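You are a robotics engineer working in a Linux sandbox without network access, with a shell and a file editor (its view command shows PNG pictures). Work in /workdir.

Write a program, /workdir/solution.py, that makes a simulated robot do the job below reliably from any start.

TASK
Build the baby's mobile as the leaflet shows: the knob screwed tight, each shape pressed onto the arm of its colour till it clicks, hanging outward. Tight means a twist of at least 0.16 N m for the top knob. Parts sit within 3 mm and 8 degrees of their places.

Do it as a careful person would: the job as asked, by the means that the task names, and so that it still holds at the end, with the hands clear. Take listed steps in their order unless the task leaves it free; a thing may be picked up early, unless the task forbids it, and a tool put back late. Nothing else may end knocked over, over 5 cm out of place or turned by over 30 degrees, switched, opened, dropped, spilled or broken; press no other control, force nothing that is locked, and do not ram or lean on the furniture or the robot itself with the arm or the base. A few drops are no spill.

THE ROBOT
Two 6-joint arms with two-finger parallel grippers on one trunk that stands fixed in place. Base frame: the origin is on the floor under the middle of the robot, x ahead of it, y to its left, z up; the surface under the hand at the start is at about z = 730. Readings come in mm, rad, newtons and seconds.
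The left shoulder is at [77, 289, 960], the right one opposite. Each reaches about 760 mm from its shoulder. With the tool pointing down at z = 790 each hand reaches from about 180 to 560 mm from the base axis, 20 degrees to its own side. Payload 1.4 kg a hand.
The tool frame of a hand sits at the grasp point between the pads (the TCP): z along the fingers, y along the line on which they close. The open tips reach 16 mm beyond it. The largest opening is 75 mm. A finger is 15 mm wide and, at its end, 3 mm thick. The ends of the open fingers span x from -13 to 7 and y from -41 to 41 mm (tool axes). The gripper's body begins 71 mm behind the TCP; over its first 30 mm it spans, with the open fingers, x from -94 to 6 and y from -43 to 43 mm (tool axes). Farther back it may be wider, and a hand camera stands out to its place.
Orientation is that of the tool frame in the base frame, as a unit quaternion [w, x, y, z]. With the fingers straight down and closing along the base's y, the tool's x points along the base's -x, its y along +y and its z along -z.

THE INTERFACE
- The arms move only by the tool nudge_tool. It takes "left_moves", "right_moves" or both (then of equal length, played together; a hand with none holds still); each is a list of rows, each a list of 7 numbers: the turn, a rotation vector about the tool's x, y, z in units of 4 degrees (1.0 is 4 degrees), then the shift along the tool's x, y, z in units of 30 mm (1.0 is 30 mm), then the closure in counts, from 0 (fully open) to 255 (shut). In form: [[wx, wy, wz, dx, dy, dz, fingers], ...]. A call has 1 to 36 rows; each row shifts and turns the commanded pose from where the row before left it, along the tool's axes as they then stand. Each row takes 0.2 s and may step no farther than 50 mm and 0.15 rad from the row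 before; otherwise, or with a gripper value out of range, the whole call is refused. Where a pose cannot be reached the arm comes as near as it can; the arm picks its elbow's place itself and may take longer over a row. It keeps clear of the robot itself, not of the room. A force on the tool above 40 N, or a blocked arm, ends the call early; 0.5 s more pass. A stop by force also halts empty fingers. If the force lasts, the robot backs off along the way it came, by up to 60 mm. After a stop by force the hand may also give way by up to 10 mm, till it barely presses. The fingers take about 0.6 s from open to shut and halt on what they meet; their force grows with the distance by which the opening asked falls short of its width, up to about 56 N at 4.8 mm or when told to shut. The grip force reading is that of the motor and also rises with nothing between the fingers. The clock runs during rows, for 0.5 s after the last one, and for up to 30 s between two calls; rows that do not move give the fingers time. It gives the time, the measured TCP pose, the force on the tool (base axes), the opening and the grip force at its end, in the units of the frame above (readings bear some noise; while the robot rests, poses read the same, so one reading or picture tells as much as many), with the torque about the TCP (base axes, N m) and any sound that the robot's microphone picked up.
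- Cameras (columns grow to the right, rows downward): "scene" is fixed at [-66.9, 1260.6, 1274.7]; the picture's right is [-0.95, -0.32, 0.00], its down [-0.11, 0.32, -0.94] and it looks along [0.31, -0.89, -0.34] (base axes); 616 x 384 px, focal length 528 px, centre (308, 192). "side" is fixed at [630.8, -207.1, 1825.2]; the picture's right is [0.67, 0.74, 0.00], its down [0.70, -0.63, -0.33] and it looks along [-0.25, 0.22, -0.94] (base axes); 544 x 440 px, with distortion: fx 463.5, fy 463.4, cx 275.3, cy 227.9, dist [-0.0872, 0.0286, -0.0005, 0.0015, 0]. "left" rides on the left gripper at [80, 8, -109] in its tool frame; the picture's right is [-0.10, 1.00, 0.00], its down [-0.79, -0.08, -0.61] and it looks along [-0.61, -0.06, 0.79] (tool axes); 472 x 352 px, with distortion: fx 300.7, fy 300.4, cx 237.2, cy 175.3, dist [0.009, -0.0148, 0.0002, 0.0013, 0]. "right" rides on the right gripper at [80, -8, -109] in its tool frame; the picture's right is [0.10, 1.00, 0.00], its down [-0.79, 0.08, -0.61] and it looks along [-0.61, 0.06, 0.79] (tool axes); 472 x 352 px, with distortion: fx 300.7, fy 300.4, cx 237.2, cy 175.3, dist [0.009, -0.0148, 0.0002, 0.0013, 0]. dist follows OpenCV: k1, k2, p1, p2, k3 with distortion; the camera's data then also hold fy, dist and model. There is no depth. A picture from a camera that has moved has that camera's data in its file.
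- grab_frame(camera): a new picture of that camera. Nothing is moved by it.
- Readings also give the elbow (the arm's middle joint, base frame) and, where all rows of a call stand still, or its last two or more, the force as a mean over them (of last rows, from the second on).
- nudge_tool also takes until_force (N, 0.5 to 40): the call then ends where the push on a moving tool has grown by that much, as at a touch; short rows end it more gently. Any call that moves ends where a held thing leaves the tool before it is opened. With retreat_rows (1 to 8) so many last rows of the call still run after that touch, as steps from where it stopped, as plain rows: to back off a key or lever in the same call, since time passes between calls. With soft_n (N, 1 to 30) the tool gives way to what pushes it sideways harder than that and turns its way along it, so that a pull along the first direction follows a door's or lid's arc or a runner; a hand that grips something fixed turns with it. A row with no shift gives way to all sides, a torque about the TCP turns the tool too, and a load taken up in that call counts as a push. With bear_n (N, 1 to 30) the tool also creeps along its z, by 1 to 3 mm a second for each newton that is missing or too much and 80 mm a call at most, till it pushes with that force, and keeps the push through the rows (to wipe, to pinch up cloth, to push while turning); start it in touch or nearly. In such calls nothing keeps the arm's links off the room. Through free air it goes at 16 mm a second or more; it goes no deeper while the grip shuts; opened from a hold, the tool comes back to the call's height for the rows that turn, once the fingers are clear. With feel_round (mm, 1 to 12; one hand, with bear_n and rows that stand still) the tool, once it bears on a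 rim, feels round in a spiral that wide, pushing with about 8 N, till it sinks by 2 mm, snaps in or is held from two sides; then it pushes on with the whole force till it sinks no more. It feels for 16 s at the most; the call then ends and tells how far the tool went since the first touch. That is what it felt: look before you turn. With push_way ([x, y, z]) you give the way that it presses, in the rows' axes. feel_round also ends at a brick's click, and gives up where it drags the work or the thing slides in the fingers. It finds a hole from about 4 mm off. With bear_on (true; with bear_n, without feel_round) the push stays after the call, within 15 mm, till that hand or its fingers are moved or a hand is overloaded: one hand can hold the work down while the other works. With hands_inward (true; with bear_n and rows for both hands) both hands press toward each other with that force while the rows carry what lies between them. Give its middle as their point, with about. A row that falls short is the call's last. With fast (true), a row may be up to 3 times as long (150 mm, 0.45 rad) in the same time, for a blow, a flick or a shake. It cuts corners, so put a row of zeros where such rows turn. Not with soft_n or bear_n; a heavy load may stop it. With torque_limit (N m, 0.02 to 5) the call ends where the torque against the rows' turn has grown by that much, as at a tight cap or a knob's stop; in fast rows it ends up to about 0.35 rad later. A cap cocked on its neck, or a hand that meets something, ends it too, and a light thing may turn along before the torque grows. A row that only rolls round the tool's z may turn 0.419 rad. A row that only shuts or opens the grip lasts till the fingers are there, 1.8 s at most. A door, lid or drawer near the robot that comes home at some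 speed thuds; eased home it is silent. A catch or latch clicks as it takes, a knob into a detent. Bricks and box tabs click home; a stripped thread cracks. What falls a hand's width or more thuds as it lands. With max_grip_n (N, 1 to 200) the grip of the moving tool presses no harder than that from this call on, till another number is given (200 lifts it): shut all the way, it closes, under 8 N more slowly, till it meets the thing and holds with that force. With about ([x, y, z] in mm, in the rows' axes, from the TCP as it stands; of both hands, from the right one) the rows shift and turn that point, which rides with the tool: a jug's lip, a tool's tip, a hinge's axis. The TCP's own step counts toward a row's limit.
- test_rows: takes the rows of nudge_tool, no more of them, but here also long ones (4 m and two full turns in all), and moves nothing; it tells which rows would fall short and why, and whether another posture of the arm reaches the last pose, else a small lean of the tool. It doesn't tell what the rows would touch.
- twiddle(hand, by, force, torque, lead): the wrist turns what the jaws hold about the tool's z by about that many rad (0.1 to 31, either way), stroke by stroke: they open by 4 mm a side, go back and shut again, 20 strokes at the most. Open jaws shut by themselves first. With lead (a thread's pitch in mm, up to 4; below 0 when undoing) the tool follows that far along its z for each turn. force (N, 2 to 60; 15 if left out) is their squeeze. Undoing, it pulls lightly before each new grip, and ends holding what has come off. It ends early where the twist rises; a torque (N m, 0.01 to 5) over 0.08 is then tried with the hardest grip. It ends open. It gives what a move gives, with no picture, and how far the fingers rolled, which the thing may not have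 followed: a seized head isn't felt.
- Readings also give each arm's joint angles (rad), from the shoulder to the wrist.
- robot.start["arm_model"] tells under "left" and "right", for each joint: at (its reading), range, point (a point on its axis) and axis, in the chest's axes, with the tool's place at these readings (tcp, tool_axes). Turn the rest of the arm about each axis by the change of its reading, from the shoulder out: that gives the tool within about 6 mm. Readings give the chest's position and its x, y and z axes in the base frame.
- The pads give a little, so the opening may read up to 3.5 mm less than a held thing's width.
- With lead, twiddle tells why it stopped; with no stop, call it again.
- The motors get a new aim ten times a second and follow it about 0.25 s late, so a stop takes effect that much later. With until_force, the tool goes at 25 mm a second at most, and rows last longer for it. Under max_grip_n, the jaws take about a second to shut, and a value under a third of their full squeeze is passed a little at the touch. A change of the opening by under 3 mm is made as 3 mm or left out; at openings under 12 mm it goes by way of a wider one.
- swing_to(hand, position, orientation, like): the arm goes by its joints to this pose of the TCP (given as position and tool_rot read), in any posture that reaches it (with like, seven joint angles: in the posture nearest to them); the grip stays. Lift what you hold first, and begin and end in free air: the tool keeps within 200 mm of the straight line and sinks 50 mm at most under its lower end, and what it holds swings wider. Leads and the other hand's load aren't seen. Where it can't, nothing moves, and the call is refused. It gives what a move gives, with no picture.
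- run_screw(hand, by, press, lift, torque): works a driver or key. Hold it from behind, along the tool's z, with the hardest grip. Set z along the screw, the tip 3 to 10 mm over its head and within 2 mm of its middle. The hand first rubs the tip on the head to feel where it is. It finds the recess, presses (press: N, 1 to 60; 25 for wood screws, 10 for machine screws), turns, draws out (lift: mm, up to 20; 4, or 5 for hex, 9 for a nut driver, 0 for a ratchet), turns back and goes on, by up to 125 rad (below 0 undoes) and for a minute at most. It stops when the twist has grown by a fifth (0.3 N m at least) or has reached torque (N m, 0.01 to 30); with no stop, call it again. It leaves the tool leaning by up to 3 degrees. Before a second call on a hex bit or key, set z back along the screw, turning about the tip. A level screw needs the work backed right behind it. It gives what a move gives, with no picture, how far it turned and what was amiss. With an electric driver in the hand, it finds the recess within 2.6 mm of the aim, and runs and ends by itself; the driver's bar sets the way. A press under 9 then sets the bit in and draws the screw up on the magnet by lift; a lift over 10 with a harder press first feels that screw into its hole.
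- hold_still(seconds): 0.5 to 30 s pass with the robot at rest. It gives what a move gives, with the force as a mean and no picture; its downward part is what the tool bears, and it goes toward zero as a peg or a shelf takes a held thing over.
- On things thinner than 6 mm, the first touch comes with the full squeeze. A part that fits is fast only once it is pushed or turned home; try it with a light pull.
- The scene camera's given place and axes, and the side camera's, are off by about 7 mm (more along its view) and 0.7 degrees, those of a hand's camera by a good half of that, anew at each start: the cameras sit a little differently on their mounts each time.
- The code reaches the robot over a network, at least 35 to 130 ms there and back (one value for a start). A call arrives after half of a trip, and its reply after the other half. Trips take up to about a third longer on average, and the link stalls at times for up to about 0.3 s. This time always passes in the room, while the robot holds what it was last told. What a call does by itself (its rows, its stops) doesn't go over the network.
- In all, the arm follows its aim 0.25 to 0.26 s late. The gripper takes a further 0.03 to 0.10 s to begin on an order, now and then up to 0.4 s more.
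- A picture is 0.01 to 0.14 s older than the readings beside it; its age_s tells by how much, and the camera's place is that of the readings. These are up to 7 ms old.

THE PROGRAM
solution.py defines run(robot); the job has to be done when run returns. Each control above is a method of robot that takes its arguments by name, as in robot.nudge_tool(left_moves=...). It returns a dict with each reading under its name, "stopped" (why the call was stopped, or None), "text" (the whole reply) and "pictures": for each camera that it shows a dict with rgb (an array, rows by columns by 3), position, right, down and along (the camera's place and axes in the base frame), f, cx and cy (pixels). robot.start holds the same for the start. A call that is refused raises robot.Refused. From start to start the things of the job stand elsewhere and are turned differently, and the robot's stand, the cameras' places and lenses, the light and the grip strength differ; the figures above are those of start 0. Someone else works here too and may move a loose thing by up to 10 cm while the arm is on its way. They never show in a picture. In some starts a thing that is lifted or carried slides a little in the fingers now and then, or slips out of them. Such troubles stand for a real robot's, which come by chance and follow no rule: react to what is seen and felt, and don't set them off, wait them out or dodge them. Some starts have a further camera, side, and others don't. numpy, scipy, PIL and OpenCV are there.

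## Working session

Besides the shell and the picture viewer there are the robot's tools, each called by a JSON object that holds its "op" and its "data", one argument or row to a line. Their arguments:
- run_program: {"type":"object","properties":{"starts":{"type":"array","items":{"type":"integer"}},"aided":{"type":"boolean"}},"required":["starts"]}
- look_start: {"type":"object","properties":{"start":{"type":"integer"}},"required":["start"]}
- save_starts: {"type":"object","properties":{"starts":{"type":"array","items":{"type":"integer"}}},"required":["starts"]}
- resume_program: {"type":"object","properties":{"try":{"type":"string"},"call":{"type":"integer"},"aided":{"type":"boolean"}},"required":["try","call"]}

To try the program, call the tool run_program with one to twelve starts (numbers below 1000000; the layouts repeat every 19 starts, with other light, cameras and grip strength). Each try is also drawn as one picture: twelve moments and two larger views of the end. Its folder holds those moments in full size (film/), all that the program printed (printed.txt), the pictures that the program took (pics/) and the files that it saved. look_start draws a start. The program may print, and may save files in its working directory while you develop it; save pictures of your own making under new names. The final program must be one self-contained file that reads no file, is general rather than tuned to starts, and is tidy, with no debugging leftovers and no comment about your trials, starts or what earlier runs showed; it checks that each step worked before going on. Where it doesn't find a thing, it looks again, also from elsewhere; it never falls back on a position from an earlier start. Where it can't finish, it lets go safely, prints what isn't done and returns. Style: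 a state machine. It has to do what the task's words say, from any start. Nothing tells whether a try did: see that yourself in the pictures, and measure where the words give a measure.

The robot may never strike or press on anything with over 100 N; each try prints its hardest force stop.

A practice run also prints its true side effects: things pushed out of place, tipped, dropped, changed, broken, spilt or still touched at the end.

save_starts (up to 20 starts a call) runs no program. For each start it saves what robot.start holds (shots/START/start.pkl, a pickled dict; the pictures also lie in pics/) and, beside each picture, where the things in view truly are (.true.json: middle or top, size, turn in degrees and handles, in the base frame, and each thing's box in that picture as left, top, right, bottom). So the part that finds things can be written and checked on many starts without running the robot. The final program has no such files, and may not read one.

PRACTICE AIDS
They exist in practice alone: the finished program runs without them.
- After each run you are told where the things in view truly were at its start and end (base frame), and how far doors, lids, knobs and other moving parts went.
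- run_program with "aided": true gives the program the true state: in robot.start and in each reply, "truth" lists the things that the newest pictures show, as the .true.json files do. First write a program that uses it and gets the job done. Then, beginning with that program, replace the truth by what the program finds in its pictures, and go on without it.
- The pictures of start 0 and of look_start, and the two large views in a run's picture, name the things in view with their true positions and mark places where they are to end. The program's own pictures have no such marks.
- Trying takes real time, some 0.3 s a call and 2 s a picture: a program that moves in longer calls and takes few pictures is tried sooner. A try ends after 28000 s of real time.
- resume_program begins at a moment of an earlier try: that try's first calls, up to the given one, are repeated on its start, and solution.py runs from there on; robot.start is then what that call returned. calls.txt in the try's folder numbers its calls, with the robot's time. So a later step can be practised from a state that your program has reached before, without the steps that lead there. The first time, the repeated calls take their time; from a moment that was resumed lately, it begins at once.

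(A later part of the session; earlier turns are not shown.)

{"op": "resume_program", "data": {
  "try": "runs/020_start0",
  "call": 285,
  "aided": true
}}

```text
start 0: the program ran to its end; ended at 506 s after 33 calls; force stops 0; side effects: wm knob is still touched; picture: runs/025_start0/film.png
truly, at the start (base frame, mm): weighted foot middle [526.0, -32.0, 760.0], turned 119.0 degrees; mobile mast middle [321.0, 73.0, 749.0], turned 115.0 degrees; hub disc middle [568.0, 287.0, 743.0], turned 164.0 degrees; yellow and blue arm middle [479.0, 359.0, 748.0], turned -92.0 degrees; pink and teal arm middle [354.0, 442.0, 748.0], turned 92.0 degrees; orange and purple arm middle [414.0, 360.0, 748.0], turned 88.0 degrees; top knob middle [543.0, 172.0, 751.0], turned -19.0 degrees; yellow hanging star middle [555.0, -188.0, 745.0], turned -141.0 degrees; blue hanging cloud middle [370.0, -313.0, 799.0], turned -2.0 degrees; pink hanging heart middle [280.0, -216.0, 744.0], turned 178.0 degrees; teal hanging fish middle [500.0, -318.0, 800.0], turned -2.0 degrees; orange hanging sun middle [285.0, -321.0, 745.0], turned -6.0 degrees; purple hanging moon middle [419.0, -409.0, 752.0], turned -92.0 degrees; green project board middle [421.0, 70.0, 782.0], turned -92.0 degrees
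truly, at the end (base frame, mm): weighted foot middle [326.0, 53.0, 760.0], turned 142.0 degrees; mobile mast middle [326.0, 50.0, 856.0], turned 22.0 degrees; hub disc middle [326.0, 49.0, 915.0], turned 143.0 degrees; yellow and blue arm middle [326.0, 48.0, 928.0], turned -157.0 degrees; pink and teal arm middle [326.0, 48.0, 938.0], turned -98.0 degrees; orange and purple arm middle [326.0, 48.0, 948.0], turned -38.0 degrees; top knob middle [326.0, 47.0, 968.0], turned -80.0 degrees; yellow hanging star middle [555.0, -188.0, 745.0], turned -141.0 degrees; blue hanging cloud middle [370.0, -314.0, 799.0], turned -2.0 degrees; pink hanging heart middle [280.0, -216.0, 744.0], turned 178.0 degrees; teal hanging fish middle [500.0, -318.0, 800.0], turned -2.0 degrees; orange hanging sun middle [285.0, -320.0, 745.0], turned 11.0 degrees; purple hanging moon middle [419.0, -409.0, 752.0], turned -92.0 degrees; green project board middle [421.0, 70.0, 782.0], turned -92.0 degrees; baby mobile leaflet middle [761.0, -35.0, 863.0], turned -92.0 degrees
calls 318 clock 506 real 270 cpu 5
```

```bash
cd /workdir && ./lg 025 . 320
```

```text
[297 426s] align [-0.04 -0.26 0.2 ] [ -0.63 3.34 7.12 0.61 0.22 -37.89] (([-0.66, 0.75, 0. ]), (0.17555960937505055))
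[301 436s] align [-0.04 -0.45 -0.6 ] [ 0.81 0.4 7.37 -0.39 -0.15 -0.62] (([-0.31, 0.95, 0. ]), (0.16325083427140283))
[304 438s] align [ 0.3 -0.23 -0.27] [ 0.67 -0.71 7.65 -0. -0.21 0.4 ] (([0.52, 0.86, 0. ]), (0.14092766867841938))
[308 441s] align [-0.39 0.13 -0.04] [-0.38 -0.73 7.12 0.09 -0.07 0.57] (([0.47, 0.88, 0. ]), (0.13612987780647673))
[309 443s] down [ 0.43 -0.16 4.91 0.1 -0.07 -0.04] [ 3.3 -2.2 1.6]
[310 444s] down [ 0.46 1.22 4.69 0.42 -0.01 -0.03] [ 3. -3.2 4.8]
[311 445s] down [ 0.79 1.19 4.01 0.45 -0.17 -0.03] [ 4. -2.6 8. ]
[312 446s] down [ 0.65 1.7 3.71 0.45 -0.17 -0.14] [ 3. -2.4 10.6]
[313 447s] down [ 0.19 0.95 3.75 0.36 0.3 -0.03] [ 3. -2.1 10.4]
[314 448s] down [-0.5 2.04 2.95 0.36 0.3 -0.24] [-3.2 2.2 10.4]
[314 448s] [332.04 56.35 979.65] [0.63 0.39 1.35 1.38 1.56 1.32]
[315 478s] twiddle fingers rolled: 3.194 | strokes: 5 | stopped: the arm has no room for the strokes
[315 478s] tw {'by': 6.28, 'lead': 1.0, 'force': 15, 'torque': 0.2} pos [343.7 55.74 971.26] q [ 0.87 0.34 1.45 1.35 1.6 -1.84] [ 3.9 -4.1 1.7] [0.0, -0.03, 0.06] 28.9
[316 478s] [('knob', [330.0, 48.0, 968.0], -68.0), ('mast', [328.0, 51.0, 856.0], 22.0), ('foot', [326.0, 54.0, 760.0], 142.0), ('orange/purple arm', [330.0, 48.0, 948.0], -37.0)] est [ 0.22 0.12 -0.33 0.29 1.82 120. ]
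[317 506s] twiddle fingers rolled: 0.384 | strokes: 3 | stopped: the arm has no room for the strokes
[317 506s] tw {'by': 6.28, 'lead': 1.0, 'force': 15, 'torque': 0.2} pos [346.5 55.33 969.06] q [ 0.86 0.33 1.47 1.34 1.6 -1.96] [ 3.8 -4.2 2.4] [-0.05, 0.1, 0.1] 28.5
[318 506s] [('knob', [326.0, 47.0, 968.0], -80.0), ('mast', [326.0, 50.0, 856.0], 22.0), ('foot', [326.0, 53.0, 760.0], 142.0), ('orange/purple arm', [326.0, 48.0, 948.0], -38.0)] est [ -0.03 -0.01 -0.71 -0.15 1.74 120.01]
[318 506s] foot [1 1 0]; mast [ 1 1 -1]; disc [1 0 0]; knob [ 1 -1 0]; yellow/blue arm [1 0 0]; pink/teal arm [ 1 -1 0]; orange/purple arm [ 1 -1 0]; cloud [-2 0 0]; fish [-2 0 0]; moon [-3 0 0]; star [-1 -1 0]; heart [-1 1 0]; sun [-2 -1 -1]
```

```bash
cd /workdir && ls && wc -l src/*.py dev/*.py && cat mk.py lg dev/r.sh
```

```text
crops.py
dev
kin.py
lg
mk.py
mont.py
pics
plot.py
runs
shots
solution.py
src
start0
tr.py
v
    96 src/a_head.py
    77 src/b_kin.py
   233 src/c_mesh.py
   169 src/d_est.py
   450 src/e_vis.py
   259 src/f_plan.py
   225 src/g_move.py
    37 src/h_look.py
   237 src/i_job.py
    20 dev/b1.py
    43 dev/base0.py
    88 dev/base1.py
    77 dev/cal0.py
    99 dev/cal1.py
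    58 dev/cal2.py
    34 dev/dbg.py
    33 dev/e2.py
    25 dev/e3.py
    25 dev/e4.py
    31 dev/e5.py
    20 dev/g1.py
    10 dev/g2.py
    44 dev/g3.py
    98 dev/geo.py
    20 dev/k5.py
    12 dev/km.py
    36 dev/km2.py
    32 dev/km3.py
    23 dev/replay.py
    38 dev/sh.py
    26 dev/sh1.py
    50 dev/sh2.py
    14 dev/show.py
    13 dev/st.py
     5 dev/st2.py
    28 dev/t1.py
    17 dev/t10.py
    16 dev/t2.py
     5 dev/t3.py
     4 dev/t4.py
    11 dev/t5.py
     7 dev/t6.py
     4 dev/t7.py
     6 dev/t8.py
     4 dev/t9.py
     8 dev/trace.py
    88 dev/wrap.py
    21 dev/x1.py
  2976 total
#!/usr/bin/env python3
"""mk.py [-r RUN CALL] [exp.py] : builds a development solution.py"""
import sys,glob,pickle,base64
a=sys.argv[1:];s=''.join(open(f).read().rstrip('\n')+'\n\n\n' for f in sorted(glob.glob('src/[a-z]_*.py')))+open('dev/wrap.py').read()
if a and a[0]=='-r':
    run=glob.glob(f'runs/{a[1]}*')[0];c=pickle.load(open(run+'/cks.pkl','rb'));n=int(a[2]);n=max(k for k in c if k<=n);a=a[3:]
    s+=f'RESUME=({n},{base64.b64encode(c[n])!r})\n';print('resume',run,n)
for f in a: s+=open(f).read()
open('solution.py','w').write(s);compile(s,'solution.py','exec')
#!/bin/bash
# lg RUN [from-pattern] [width]
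cut -c1-${3:-170} /workdir/runs/$1*/log.txt | grep -v 'look#' | sed 's/np.float64//g; s/array//g; s/  */ /g' | sed -n "/${2:-.}/,\$p"
#!/bin/bash
# r.sh script args : run dev script on top of the sources
cd /workdir; f=$1; shift; t=/tmp/t_$(basename $f)_$$.py; cat src/[a-z]_*.py dev/wrap.py dev/dbg.py $f > $t; OMP_NUM_THREADS=1 OPENBLAS_NUM_THREADS=1 python3 $t "$@"
```

```bash
cd /workdir && cat src/a_head.py src/b_kin.py src/c_mesh.py
```

```text
"""Builds the table mobile: foot, mast, hub disc, three arms, top knob, six shapes.

The hands' cameras match mesh models of the parts to their pictures. One Kalman filter keeps the parts' poses together
with the errors of both arms, so that every picture also calibrates the arm that took it. A planner chooses grasps and
paths that are free of collisions, and a state machine takes each part from where it lies to its seat and checks it.
Lengths are in mm and angles in rad, unless a name says degrees. A pose is a 4 x 4 matrix.
"""
import copy
from collections import namedtuple
from functools import lru_cache

import cv2
import numpy as np
from scipy.spatial import ConvexHull, cKDTree
from scipy.spatial.transform import Rotation

# ---------------------------------------------------------------------------------------------------------------------
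# Poses

AHEAD, LEFT, UP = np.eye(3)
DEGREE = np.pi / 180
norm = np.linalg.norm


def unit(vector):
    return np.asarray(vector, float) / norm(vector)


def frame(position=(0, 0, 0), turn=(0, 0, 0)):
    """The pose with this position and this turn, given as a rotation vector or as a matrix."""
    pose, turn = np.eye(4), np.array(turn, float)
    pose[:3, :3] = turn if turn.ndim == 2 else cv2.Rodrigues(turn)[0]
    pose[:3, 3] = position
    return pose


def shift(x=0.0, y=0.0, z=0.0):
    return frame((x, y, z))


def spin(axis, degrees):
    return frame(turn=axis * degrees * DEGREE)


def inverse(pose):
    return frame(-pose[:3, 3] @ pose[:3, :3], pose[:3, :3].T)


def carried(pose, points):
    return points @ pose[:3, :3].T + pose[:3, 3]


def twist(pose):
    """Position and rotation vector of a pose, as six numbers."""
    return np.concatenate([pose[:3, 3], Rotation.from_matrix(pose[:3, :3]).as_rotvec()])


def untwist(six):
    return frame(six[:3], six[3:])


def between(start, end):
    return twist(inverse(start) @ end)


def adjoint(pose):
    """Takes a small twist given in the pose's own frame to the frame in which the pose is given."""
    (x, y, z), turn, out = pose[:3, 3], pose[:3, :3], np.zeros((6, 6))
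    out[:3, :3] = out[3:, 3:] = turn
    out[:3, 3:] = np.array([[0, -z, y], [z, 0, -x], [-y, x, 0]]) @ turn
    return out


def swing(start, end):
    """The smallest turn that takes one direction to another."""
    start, end = unit(start), unit(end)
    axis = np.cross(start, end)
    if norm(axis) < 1e-6:
        axis = np.cross(start, np.roll(start, 1) + (0.3, 0.5, 0.7))
    return frame(turn=unit(axis) * np.arccos(np.clip(start @ end, -1, 1)))


def turned(pose, turn, centre=None):
    """The pose after a turn given in the outer frame, about its own origin or about another centre."""
    centre = pose[:3, 3] if centre is None else np.asarray(centre, float)
    return frame(centre) @ turn @ frame(-centre) @ pose


def spread(across, along, tilt_degrees, yaw_degrees, axis=UP):
    """Covariance of a twist, from its deviations across and along an axis, and in tilt of it and yaw about it."""
    on, cov = np.outer(axis, axis), np.zeros((6, 6))
    cov[:3, :3] = across ** 2 * (np.eye(3) - on) + along ** 2 * on
    cov[3:, 3:] = (tilt_degrees ** 2 * (np.eye(3) - on) + yaw_degrees ** 2 * on) * DEGREE ** 2
    return cov


# ---------------------------------------------------------------------------------------------------------------------
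# The arms

SIDES = {"left": 1, "right": -1}
OTHER = {"left": "right", "right": "left"}
SHOULDERS = {side: np.array([60.0, 300.0 * sign, 960.0]) for side, sign in SIDES.items()}
SHOULDER_OFFSET, UPPER_ARM, FOREARM, ELBOW_KINK, WRIST_LINK = 20.0, 264.0, np.hypot(60, 245), np.arctan2(60, 245), 74.0
WRIST_TO_TCP = np.array([44.0, 0.0, 166.3])
LINK_MASSES = np.array([1.4, 1.0, 0.47, 0.4, 0.6])
# The elbow stops short of its full stretch, where the force reading is of no use.
LOWEST = np.array([-2.0, -1.3, 0.5, -1.536, 0.035, -2.059])
HIGHEST = np.array([2.0, 2.05, 2.95, 1.536, 3.107, 2.059])
FULL_OPENING = 75.0


def arm_chain(side, joints):
    """A point on each joint's axis, the axes, and the tool's pose."""
    sign = SIDES[side]
    out = np.array([np.cos(joints[0]), -sign * np.sin(joints[0]), 0])
    across = np.array([-out[1], out[0], 0])
    pitch = joints[1] + joints[2] + joints[3]
    angles = np.array([joints[1], joints[1] + joints[2] - ELBOW_KINK, pitch, pitch + np.pi / 2])
    upper, fore, link, swivel = np.sin(angles)[:, None] * out + np.cos(angles)[:, None] * UP
    steps = [SHOULDERS[side], SHOULDER_OFFSET * out, UPPER_ARM * upper, FOREARM * fore, WRIST_LINK * link, 0 * UP]
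    points = np.cumsum(steps, 0)
    z = link * np.sin(joints[4]) - sign * across * np.cos(joints[4])
    y = across * np.sin(joints[4]) + sign * link * np.cos(joints[4])
    cos, sin = np.cos(joints[5]), sign * np.sin(joints[5])
    turn = np.stack([swivel * cos - y * sin, y * cos + swivel * sin, z], 1)
    axes = np.array([-sign * UP, across, across, across, -sign * swivel, -sign * z])
    return points, axes, frame(points[5] + turn @ WRIST_TO_TCP, turn)


def tool_pose(side, joints):
    return arm_chain(side, joints)[2]


def arm_joints(side, poses):
    """The joint angles for one pose of the tool or for an array of them; NaN where it is out of reach."""
    sign = SIDES[side]
    x, z = poses[..., :3, 0], poses[..., :3, 2]
    wrist = poses[..., :3, 3] - poses[..., :3, :3] @ WRIST_TO_TCP - SHOULDERS[side]
    heading = np.arctan2(wrist[..., 1], wrist[..., 0])
    cos, sin = np.cos(heading), np.sin(heading)
    pitch = np.arctan2(z[..., 0] * cos + z[..., 1] * sin, z[..., 2]) % (2 * np.pi)
    swivel = np.stack([np.cos(pitch) * cos, np.cos(pitch) * sin, -np.sin(pitch)], -1)
    sideways = np.arccos(np.clip(sign * (z[..., 0] * sin - z[..., 1] * cos), -1, 1))
    roll = np.arctan2(-sign * np.sum(np.cross(z, swivel) * x, -1), np.sum(swivel * x, -1))
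    out = np.hypot(wrist[..., 0], wrist[..., 1]) - SHOULDER_OFFSET - WRIST_LINK * np.sin(pitch)
    up = wrist[..., 2] - WRIST_LINK * np.cos(pitch)
    bend = (out ** 2 + up ** 2 - UPPER_ARM ** 2 - FOREARM ** 2) / (2 * UPPER_ARM * FOREARM)
    bend = np.arccos(np.where(np.abs(bend) < 1, bend, np.nan))
    lean = np.arctan2(out, up) - np.arctan2(FOREARM * np.sin(bend), UPPER_ARM + FOREARM * np.cos(bend))
    return np.stack([-sign * heading, lean, bend + ELBOW_KINK, pitch - lean - bend - ELBOW_KINK, sideways, roll], -1)


def leeway(joints):
    """How far the joints are from their nearest limit; below zero if they are beyond it."""
    return np.nan_to_num(np.minimum(joints - LOWEST, HIGHEST - joints).min(-1), nan=-1.0)


def weight_torques(side, joints):
    """The torques (N m) of the arm's own weight about its joints."""
    points, axes, tool = arm_chain(side, joints)
    centres = np.vstack([(points[1:4] + points[2:5]) / 2, points[4], points[4] + 70 * tool[:3, 2]])
    beyond = np.triu(np.ones((6, 5)), -1) * LINK_MASSES
    moment = beyond @ centres - beyond.sum(1)[:, None] * points
    return 9.81e-3 * (moment[:, 0] * axes[:, 1] - moment[:, 1] * axes[:, 0])


def camera_mount(side):
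    """The pose of a hand's camera in the tool frame, as built."""
    sign = SIDES[side]
    axes = np.array([[-0.0975 * sign, 0.9952, 0], [-0.7873, -0.077 * sign, -0.6118], [-0.609, -0.0595 * sign, 0.791]])
    return frame((80, 7.65 * sign, -109), Rotation.from_matrix(axes.T).as_matrix())


# ---------------------------------------------------------------------------------------------------------------------
# Meshes: a solid is a pair (vertices, triangles)


def ring(count, z, radius=None, flats=None):
    """Points round the z axis: on a circle, or on a hexagon with a flat toward +x."""
    angle = np.arange(count) * 2 * np.pi / count + np.pi / 6
    if flats is None:
        radius = radius / np.sqrt(np.cos(np.pi / count))
    else:
        radius = flats / 2 / np.cos((angle + np.pi / 6) % (np.pi / 3) - np.pi / 6)
    return np.stack([radius * np.cos(angle), radius * np.sin(angle), np.full(count, float(z))], 1)


def triangulate(points):
    """Ear clipping of a counter-clockwise polygon."""
    def area(a, b, c):
        return (b[0] - a[0]) * (c[1] - a[1]) - (b[1] - a[1]) * (c[0] - a[0])

    points, left, out = np.asarray(points).tolist(), list(range(len(points))), []
    while len(left) > 2:
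        for k in range(len(left)):
            ear = left[k - 2], left[k - 1], left[k]
            a, b, c = (points[i] for i in ear)
            inside = (min(area(a, b, p), area(b, c, p), area(c, a, p)) > -1e-9
                      for p in (points[i] for i in left if i not in ear))
            if area(a, b, c) > 1e-9 and not any(inside):
                break
        out.append(ear)
        del left[k - 1]
    return out


def loft(*rings, hollow=False):
    """A solid through rings of equal length. A hollow one joins the last ring to the first; else both are capped."""
    n, m = len(rings[0]), len(rings)
    faces = []
    for k in range(m if hollow else m - 1):
        for i in range(n):
            a, b, c, d = k * n + i, k * n + (i + 1) % n, (k + 1) % m * n + (i + 1) % n, (k + 1) % m * n + i
            faces += [(a, b, c), (a, c, d)]
    if not hollow:
        faces += [(c, b, a) for a, b, c in triangulate(rings[0][:, :2])]
        faces += [tuple((m - 1) * n + i for i in ear) for ear in triangulate(rings[-1][:, :2])]
    return np.concatenate(rings), np.array(faces)


def prism(outline, z0, z1):
    outline = np.array(outline, float)
    if cv2.contourArea(outline.astype(np.float32), True) < 0:
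        outline = outline[::-1]
    return loft(*(np.column_stack([outline, np.full(len(outline), z)]) for z in (z0, z1)))


def box(x0, x1, y0, y1, z0, z1):
    return prism([(x0, y0), (x1, y0), (x1, y1), (x0, y1)], z0, z1)


def cylinder(radius, z0, z1, count=12):
    return loft(ring(count, z0, radius), ring(count, z1, radius))


def put(pose, solid):
    return carried(pose, solid[0]), solid[1]


class Model:
    """A mesh of (solid, colour) pieces, with samples along its edges and a cloud of points on its surface.

    Beyond round_from, the model's facets stand for a body of revolution, and so tell nothing of its yaw. The slide is
    the twist, and its range, under which most of the outline stays as it is.
    """

    def __init__(self, pieces, spacing=2.5, round_from=np.inf, yaw_period=360, slide=None):
        offsets = np.cumsum([0] + [len(solid[0]) for solid, _ in pieces])
        self.verts = np.concatenate([solid[0] for solid, _ in pieces])
        self.faces = np.concatenate([solid[1] + offset for (solid, _), offset in zip(pieces, offsets)])
        self.colours = np.concatenate([[COLOURS.index(colour)] * len(solid[1]) for solid, colour in pieces])
        self.main_colour = COLOURS.index(pieces[0][1])
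        self.yaw_period, self.slide = yaw_period, slide
        corners = self.verts[self.faces]
        normals = np.cross(corners[:, 1] - corners[:, 0], corners[:, 2] - corners[:, 0])
        areas = norm(normals, axis=1) / 2
        self.normals = normals / np.maximum(2 * areas[:, None], 1e-9)
        volumes = np.sum(normals * corners[:, 0], 1)
        self.mass_centre = volumes @ corners.sum(1) / (4 * volumes.sum())
        self.middle = (self.verts.min(0) + self.verts.max(0)) / 2
        self.radius = norm(self.verts - self.middle, axis=1).max()
        self.sample_edges(spacing)
        self.round = norm(self.points[:, :2], axis=1) >= round_from
        random = np.random.default_rng(0)
        count = int(min(areas.sum() / 12, 1200))
        self.cloud_faces = random.choice(len(areas), count, p=areas / areas.sum())
        self.cloud = np.einsum("nk,nki->ni", random.dirichlet(np.ones(3), count), corners[self.cloud_faces])
        self.shell = np.concatenate([self.cloud, self.points[self.sharp], self.verts])

    def sample_edges(self, spacing):
        owner = {(face[i - 1], face[i]): k for k, face in enumerate(self.faces.tolist()) for i in range(3)}
        edges = np.array([(i, j, k, owner[j, i]) for (i, j), k in owner.items() if i < j])
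        flatness = np.sum(self.normals[edges[:, 2]] * self.normals[edges[:, 3]], 1)
        edges, flatness = edges[flatness < 0.9999], flatness[flatness < 0.9999]
        along = self.verts[edges[:, 1]] - self.verts[edges[:, 0]]
        length = norm(along, axis=1)
        count = np.maximum(1, np.round(length / spacing)).astype(int)
        index = np.repeat(np.arange(len(edges)), count)
        part = np.concatenate([(np.arange(n) + 0.5) / n for n in count])
        self.points = self.verts[edges[index, 0]] + along[index] * part[:, None]
        self.steps = (along / count[:, None])[index]
        self.sides = edges[index, 2:]
        self.sharp = flatness[index] < 0.8

    @lru_cache(maxsize=None)
    def rests(self):
        """The poses in which the model lies steadily on the plane z = 0."""
        hull, found = ConvexHull(self.verts), []
        heights = -(hull.equations[:, :3] @ self.mass_centre + hull.equations[:, 3])
        for k in np.argsort(heights):
            down = hull.equations[k, :3]
            pose = shift(z=-hull.equations[k, 3]) @ swing(down, -UP)
            points, centre = carried(pose, self.verts), carried(pose, self.mass_centre)
            footprint = cv2.convexHull(points[points[:, 2] < 0.3, :2].astype(np.float32))
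            alike = (abs(down[2] + other[2, 2]) < 0.1 if self.yaw_period < 360 else down @ other[2, :3] < -0.98
                     for other in found)
            if cv2.pointPolygonTest(footprint, centre[:2].tolist(), True) > 0.05 * heights[k] and not any(alike):
                found.append(pose)
        return found


def first_hit(rays, verts, faces):
    """For rays (x / z, y / z) and a mesh in a camera's frame, the depth at which each ray meets it, or infinity."""
    a, b, c = verts[faces].transpose(1, 0, 2)
    sides = np.stack([np.cross(b, c), np.cross(c, a), np.cross(a, b)])
    volume = np.sum(a * sides[0], 1)
    front = (volume < -1e-9) & (np.maximum(np.maximum(a[:, 2], b[:, 2]), c[:, 2]) > 0)
    if not front.any():
        return np.full(len(rays), np.inf)
    weights = np.column_stack([rays, np.ones(len(rays))]) @ (sides[:, front] / volume[front, None]).transpose(0, 2, 1)
    return 1 / np.maximum(np.where(weights.min(0) >= 0, weights.sum(0), 0).max(1), 1e-12)


# ---------------------------------------------------------------------------------------------------------------------
# The things

COLOURS = ["dark", "green", "wood", "white", "pink", "red", "orange", "yellow", "teal", "blue", "purple", "steel"]
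TABLE_Z, BOARD_Z = 730.0, 739.0
BOARD_HALF = np.array([460.0, 170.0])
POSTS = [(x, y) for x in (215, 300, 385) for y in (-35, 95)]
POST_HEIGHT = 85.0
FOOT_RADIUS, BOSS_RADIUS, BOSS_TOP, SOCKET_DEPTH = 62.0, 22.2, 42.0, 30.0
MAST_SHOULDER, SPIGOT_TOP, STUD_TOP = 160.0, 196.0, 210.0
DISC_RADIUS, DISC_HEIGHT, ARM_HEIGHT, PIN_RADIUS, PIN_TOP = 26.0, 8.0, 10.0, 105.0, 19.2
KNOB_RADIUS, KNOB_HEIGHT, CAP_RADIUS, CAP_HEIGHT = 14.6, 25.0, 9.0, 12.5
# The arms from the lowest to the highest, each with its colours toward +x and -x, and its yaw in degrees.
ARMS = {"yellow/blue arm": ("yellow", "blue", 180), "pink/teal arm": ("pink", "teal", 240),
        "orange/purple arm": ("orange", "purple", 300)}
SHAPES = {"cloud": "blue", "fish": "teal", "moon": "purple", "star": "yellow", "heart": "pink", "sun": "orange"}
PARTS = ["foot", "mast", "disc", *ARMS, "knob", *SHAPES]


def arc(radius, start, end, count, centre=(0, -53.9)):
    angle = np.linspace(start, end, count) * DEGREE
    return np.column_stack([radius * np.cos(angle), radius * np.sin(angle)]) + centre


def plate_outline(shape):
    """The outline of a shape's plate in y and z, with the origin in the mouth of its cap."""
    if shape in ("star", "sun"):
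        points, outer, inner = (5, 27.6, 13.8) if shape == "star" else (10, 26.7, 20.0)
        return arc(np.tile([outer, inner], points), 90, 450 - 180 / points, 2 * points)
    if shape == "heart":
        t = np.arange(28) * 2 * np.pi / 28
        rise = 13 * np.cos(t) - 5 * np.cos(2 * t) - 2 * np.cos(3 * t) - np.cos(4 * t)
        return np.column_stack([26.2 * np.sin(t) ** 3, 1.61 * rise - 49.8])
    if shape == "moon":
        return np.concatenate([arc(25.8, 55.3, 304.7, 17, (-0.2, -53.9)), arc(21.2, 252, 108, 9, (14.4, -53.9))])
    if shape == "cloud":
        half = np.array([(3.5, -31.8), (7.5, -33.1), (12.8, -38.5), (17.6, -40.7), (22.4, -44.4), (27.1, -50.0),
                         (27.9, -57.0), (24.1, -62.8), (16.3, -64.6)])
        return np.concatenate([half, half[::-1] * (-1, 1)])
    return [(27.7, -49.2), (21.1, -39.9), (10.8, -34.9), (-3.0, -34.1), (-15.2, -46.0), (-27.7, -37.4), (-27.7, -60.1),
            (-15.1, -52.1), (-2.6, -62.5), (10.9, -63.1), (21.3, -57.5)]


def build_models():
    foot = [ring(48, z, radius) for z, radius in ((1.6, 62), (23, 62), (25.6, 59.5), (25.8, 22), (41, 22), (42, 21))]
    socket = [ring(48, z, flats=flats) for z, flats in ((42, 23.5), (39.6, 20.7), (1.6, 20.7))]
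    mast = [ring(6, z, flats=flats) for z, flats in ((0, 20.1), (160, 20.1), (160, 14.1), (196, 14.1))]
    disc = [ring(36, 0, 26), ring(36, 8, 26), ring(36, 8, flats=14.4), ring(36, 0, flats=14.4)]
    hub = [ring(6, z, flats=flats) for z, flats in ((0, 32.4), (10, 32.4), (10, 14.4), (0, 14.4))]
    knob = [ring(24, z, radius) for z, radius in ((0, 11.1), (4.8, 14.5), (19, 14.5), (25, 10.1))]
    posts = [(put(shift(x, y), solid), "wood") for x, y in POSTS
             for solid in (cylinder(9, 0, POST_HEIGHT), cylinder(2.4, POST_HEIGHT, 96, 6))]
    models = {
        "board": Model([(box(-456, 456, -166, 166, -0.1, 0), "green")] + posts, 8),
        "leaflet": Model([(put(spin(LEFT, 27), box(0, 2, -210, 210, 0, 297)), "white")], 10),
        "foot": Model([(loft(*foot, *socket, hollow=True), "white"), (cylinder(59.5, 0, 1.6, 24), "dark")], 6, 15, 60,
                      (0, 0, 0, 0, 0, 0.52)),
        "mast": Model([(loft(*mast), "wood"), (cylinder(2.5, 196, STUD_TOP), "steel")], 3, np.inf, 60, (0, 0, 30, 0, 0, 0)),
        "disc": Model([(loft(*disc, hollow=True), "white")], 3.5, 15, 60, (0, 0, 0, 0, 0, 0.52)),
        "knob": Model([(loft(*knob), "red")], 3, 0, 15)}
    for name, (ahead, behind, _) in ARMS.items():
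        bars = [(box(16.2, 115, -8.9, 8.9, 0.5, 9.5), ahead), (box(-115, -16.2, -8.9, 8.9, 0.5, 9.5), behind)]
        pins = [(put(shift(x), cylinder(2.7, 9.5, PIN_TOP)), "wood") for x in (PIN_RADIUS, -PIN_RADIUS)]
        models[name] = Model(bars + [(loft(*hub, hollow=True), "wood")] + pins, 3, slide=(20, 0, 0, 0, 0, 0))
    upright = frame(turn=[[0, 0, 1], [1, 0, 0], [0, 1, 0]])
    for name, colour in SHAPES.items():
        solids = [cylinder(CAP_RADIUS, 0, CAP_HEIGHT, 18), box(7, 22.7, -3.9, 3.9, 5.6, 11.9),
                  box(15.8, 22.2, -2.8, 2.8, -45.6, 6), put(upright, prism(plate_outline(name), 15.3, 22.8))]
        models[name] = Model([(solid, colour) for solid in solids], 2)
    return models


MODELS = build_models()
# Sections through a finger from its root to its tip: z, the x of its back and front, the y of its inside and outside.
FINGER = [(-57.8, -95.8, 7.8, 2.0, 23.5), (-50, -66.8, 6.3, 2.4, 22.7), (-19.6, -36.6, 6.5, 1.1, 10.2),
          (-12.7, -29.2, 6.2, 0.7, 7.5), (2.2, -16.4, 6.2, 0.0, 4.6), (14.2, -5.0, 5.8, 0.0, 2.8)]
FINGER_REACH = 16.0


def finger_sections(opening, sign):
    sections = [np.array([(back, inner, z), (front, inner, z), (front, outer, z), (back, outer, z)])
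                for z, back, front, inner, outer in FINGER]
    return [((section + (0, opening / 2, 0)) * (1, sign, 1))[::sign] for section in sections]


@lru_cache(maxsize=None)
def gripper_model(opening):
    """What a camera sees of a gripper whose fingers are this far apart."""
    fingers = [loft(*finger_sections(opening, sign)) for sign in (1, -1)]
    body = [box(-95, 10, -50, 50, -90, -64), put(shift(-44), cylinder(30, -200, -90, 8))]
    return Model([(solid, "dark") for solid in fingers + body], 3)
```

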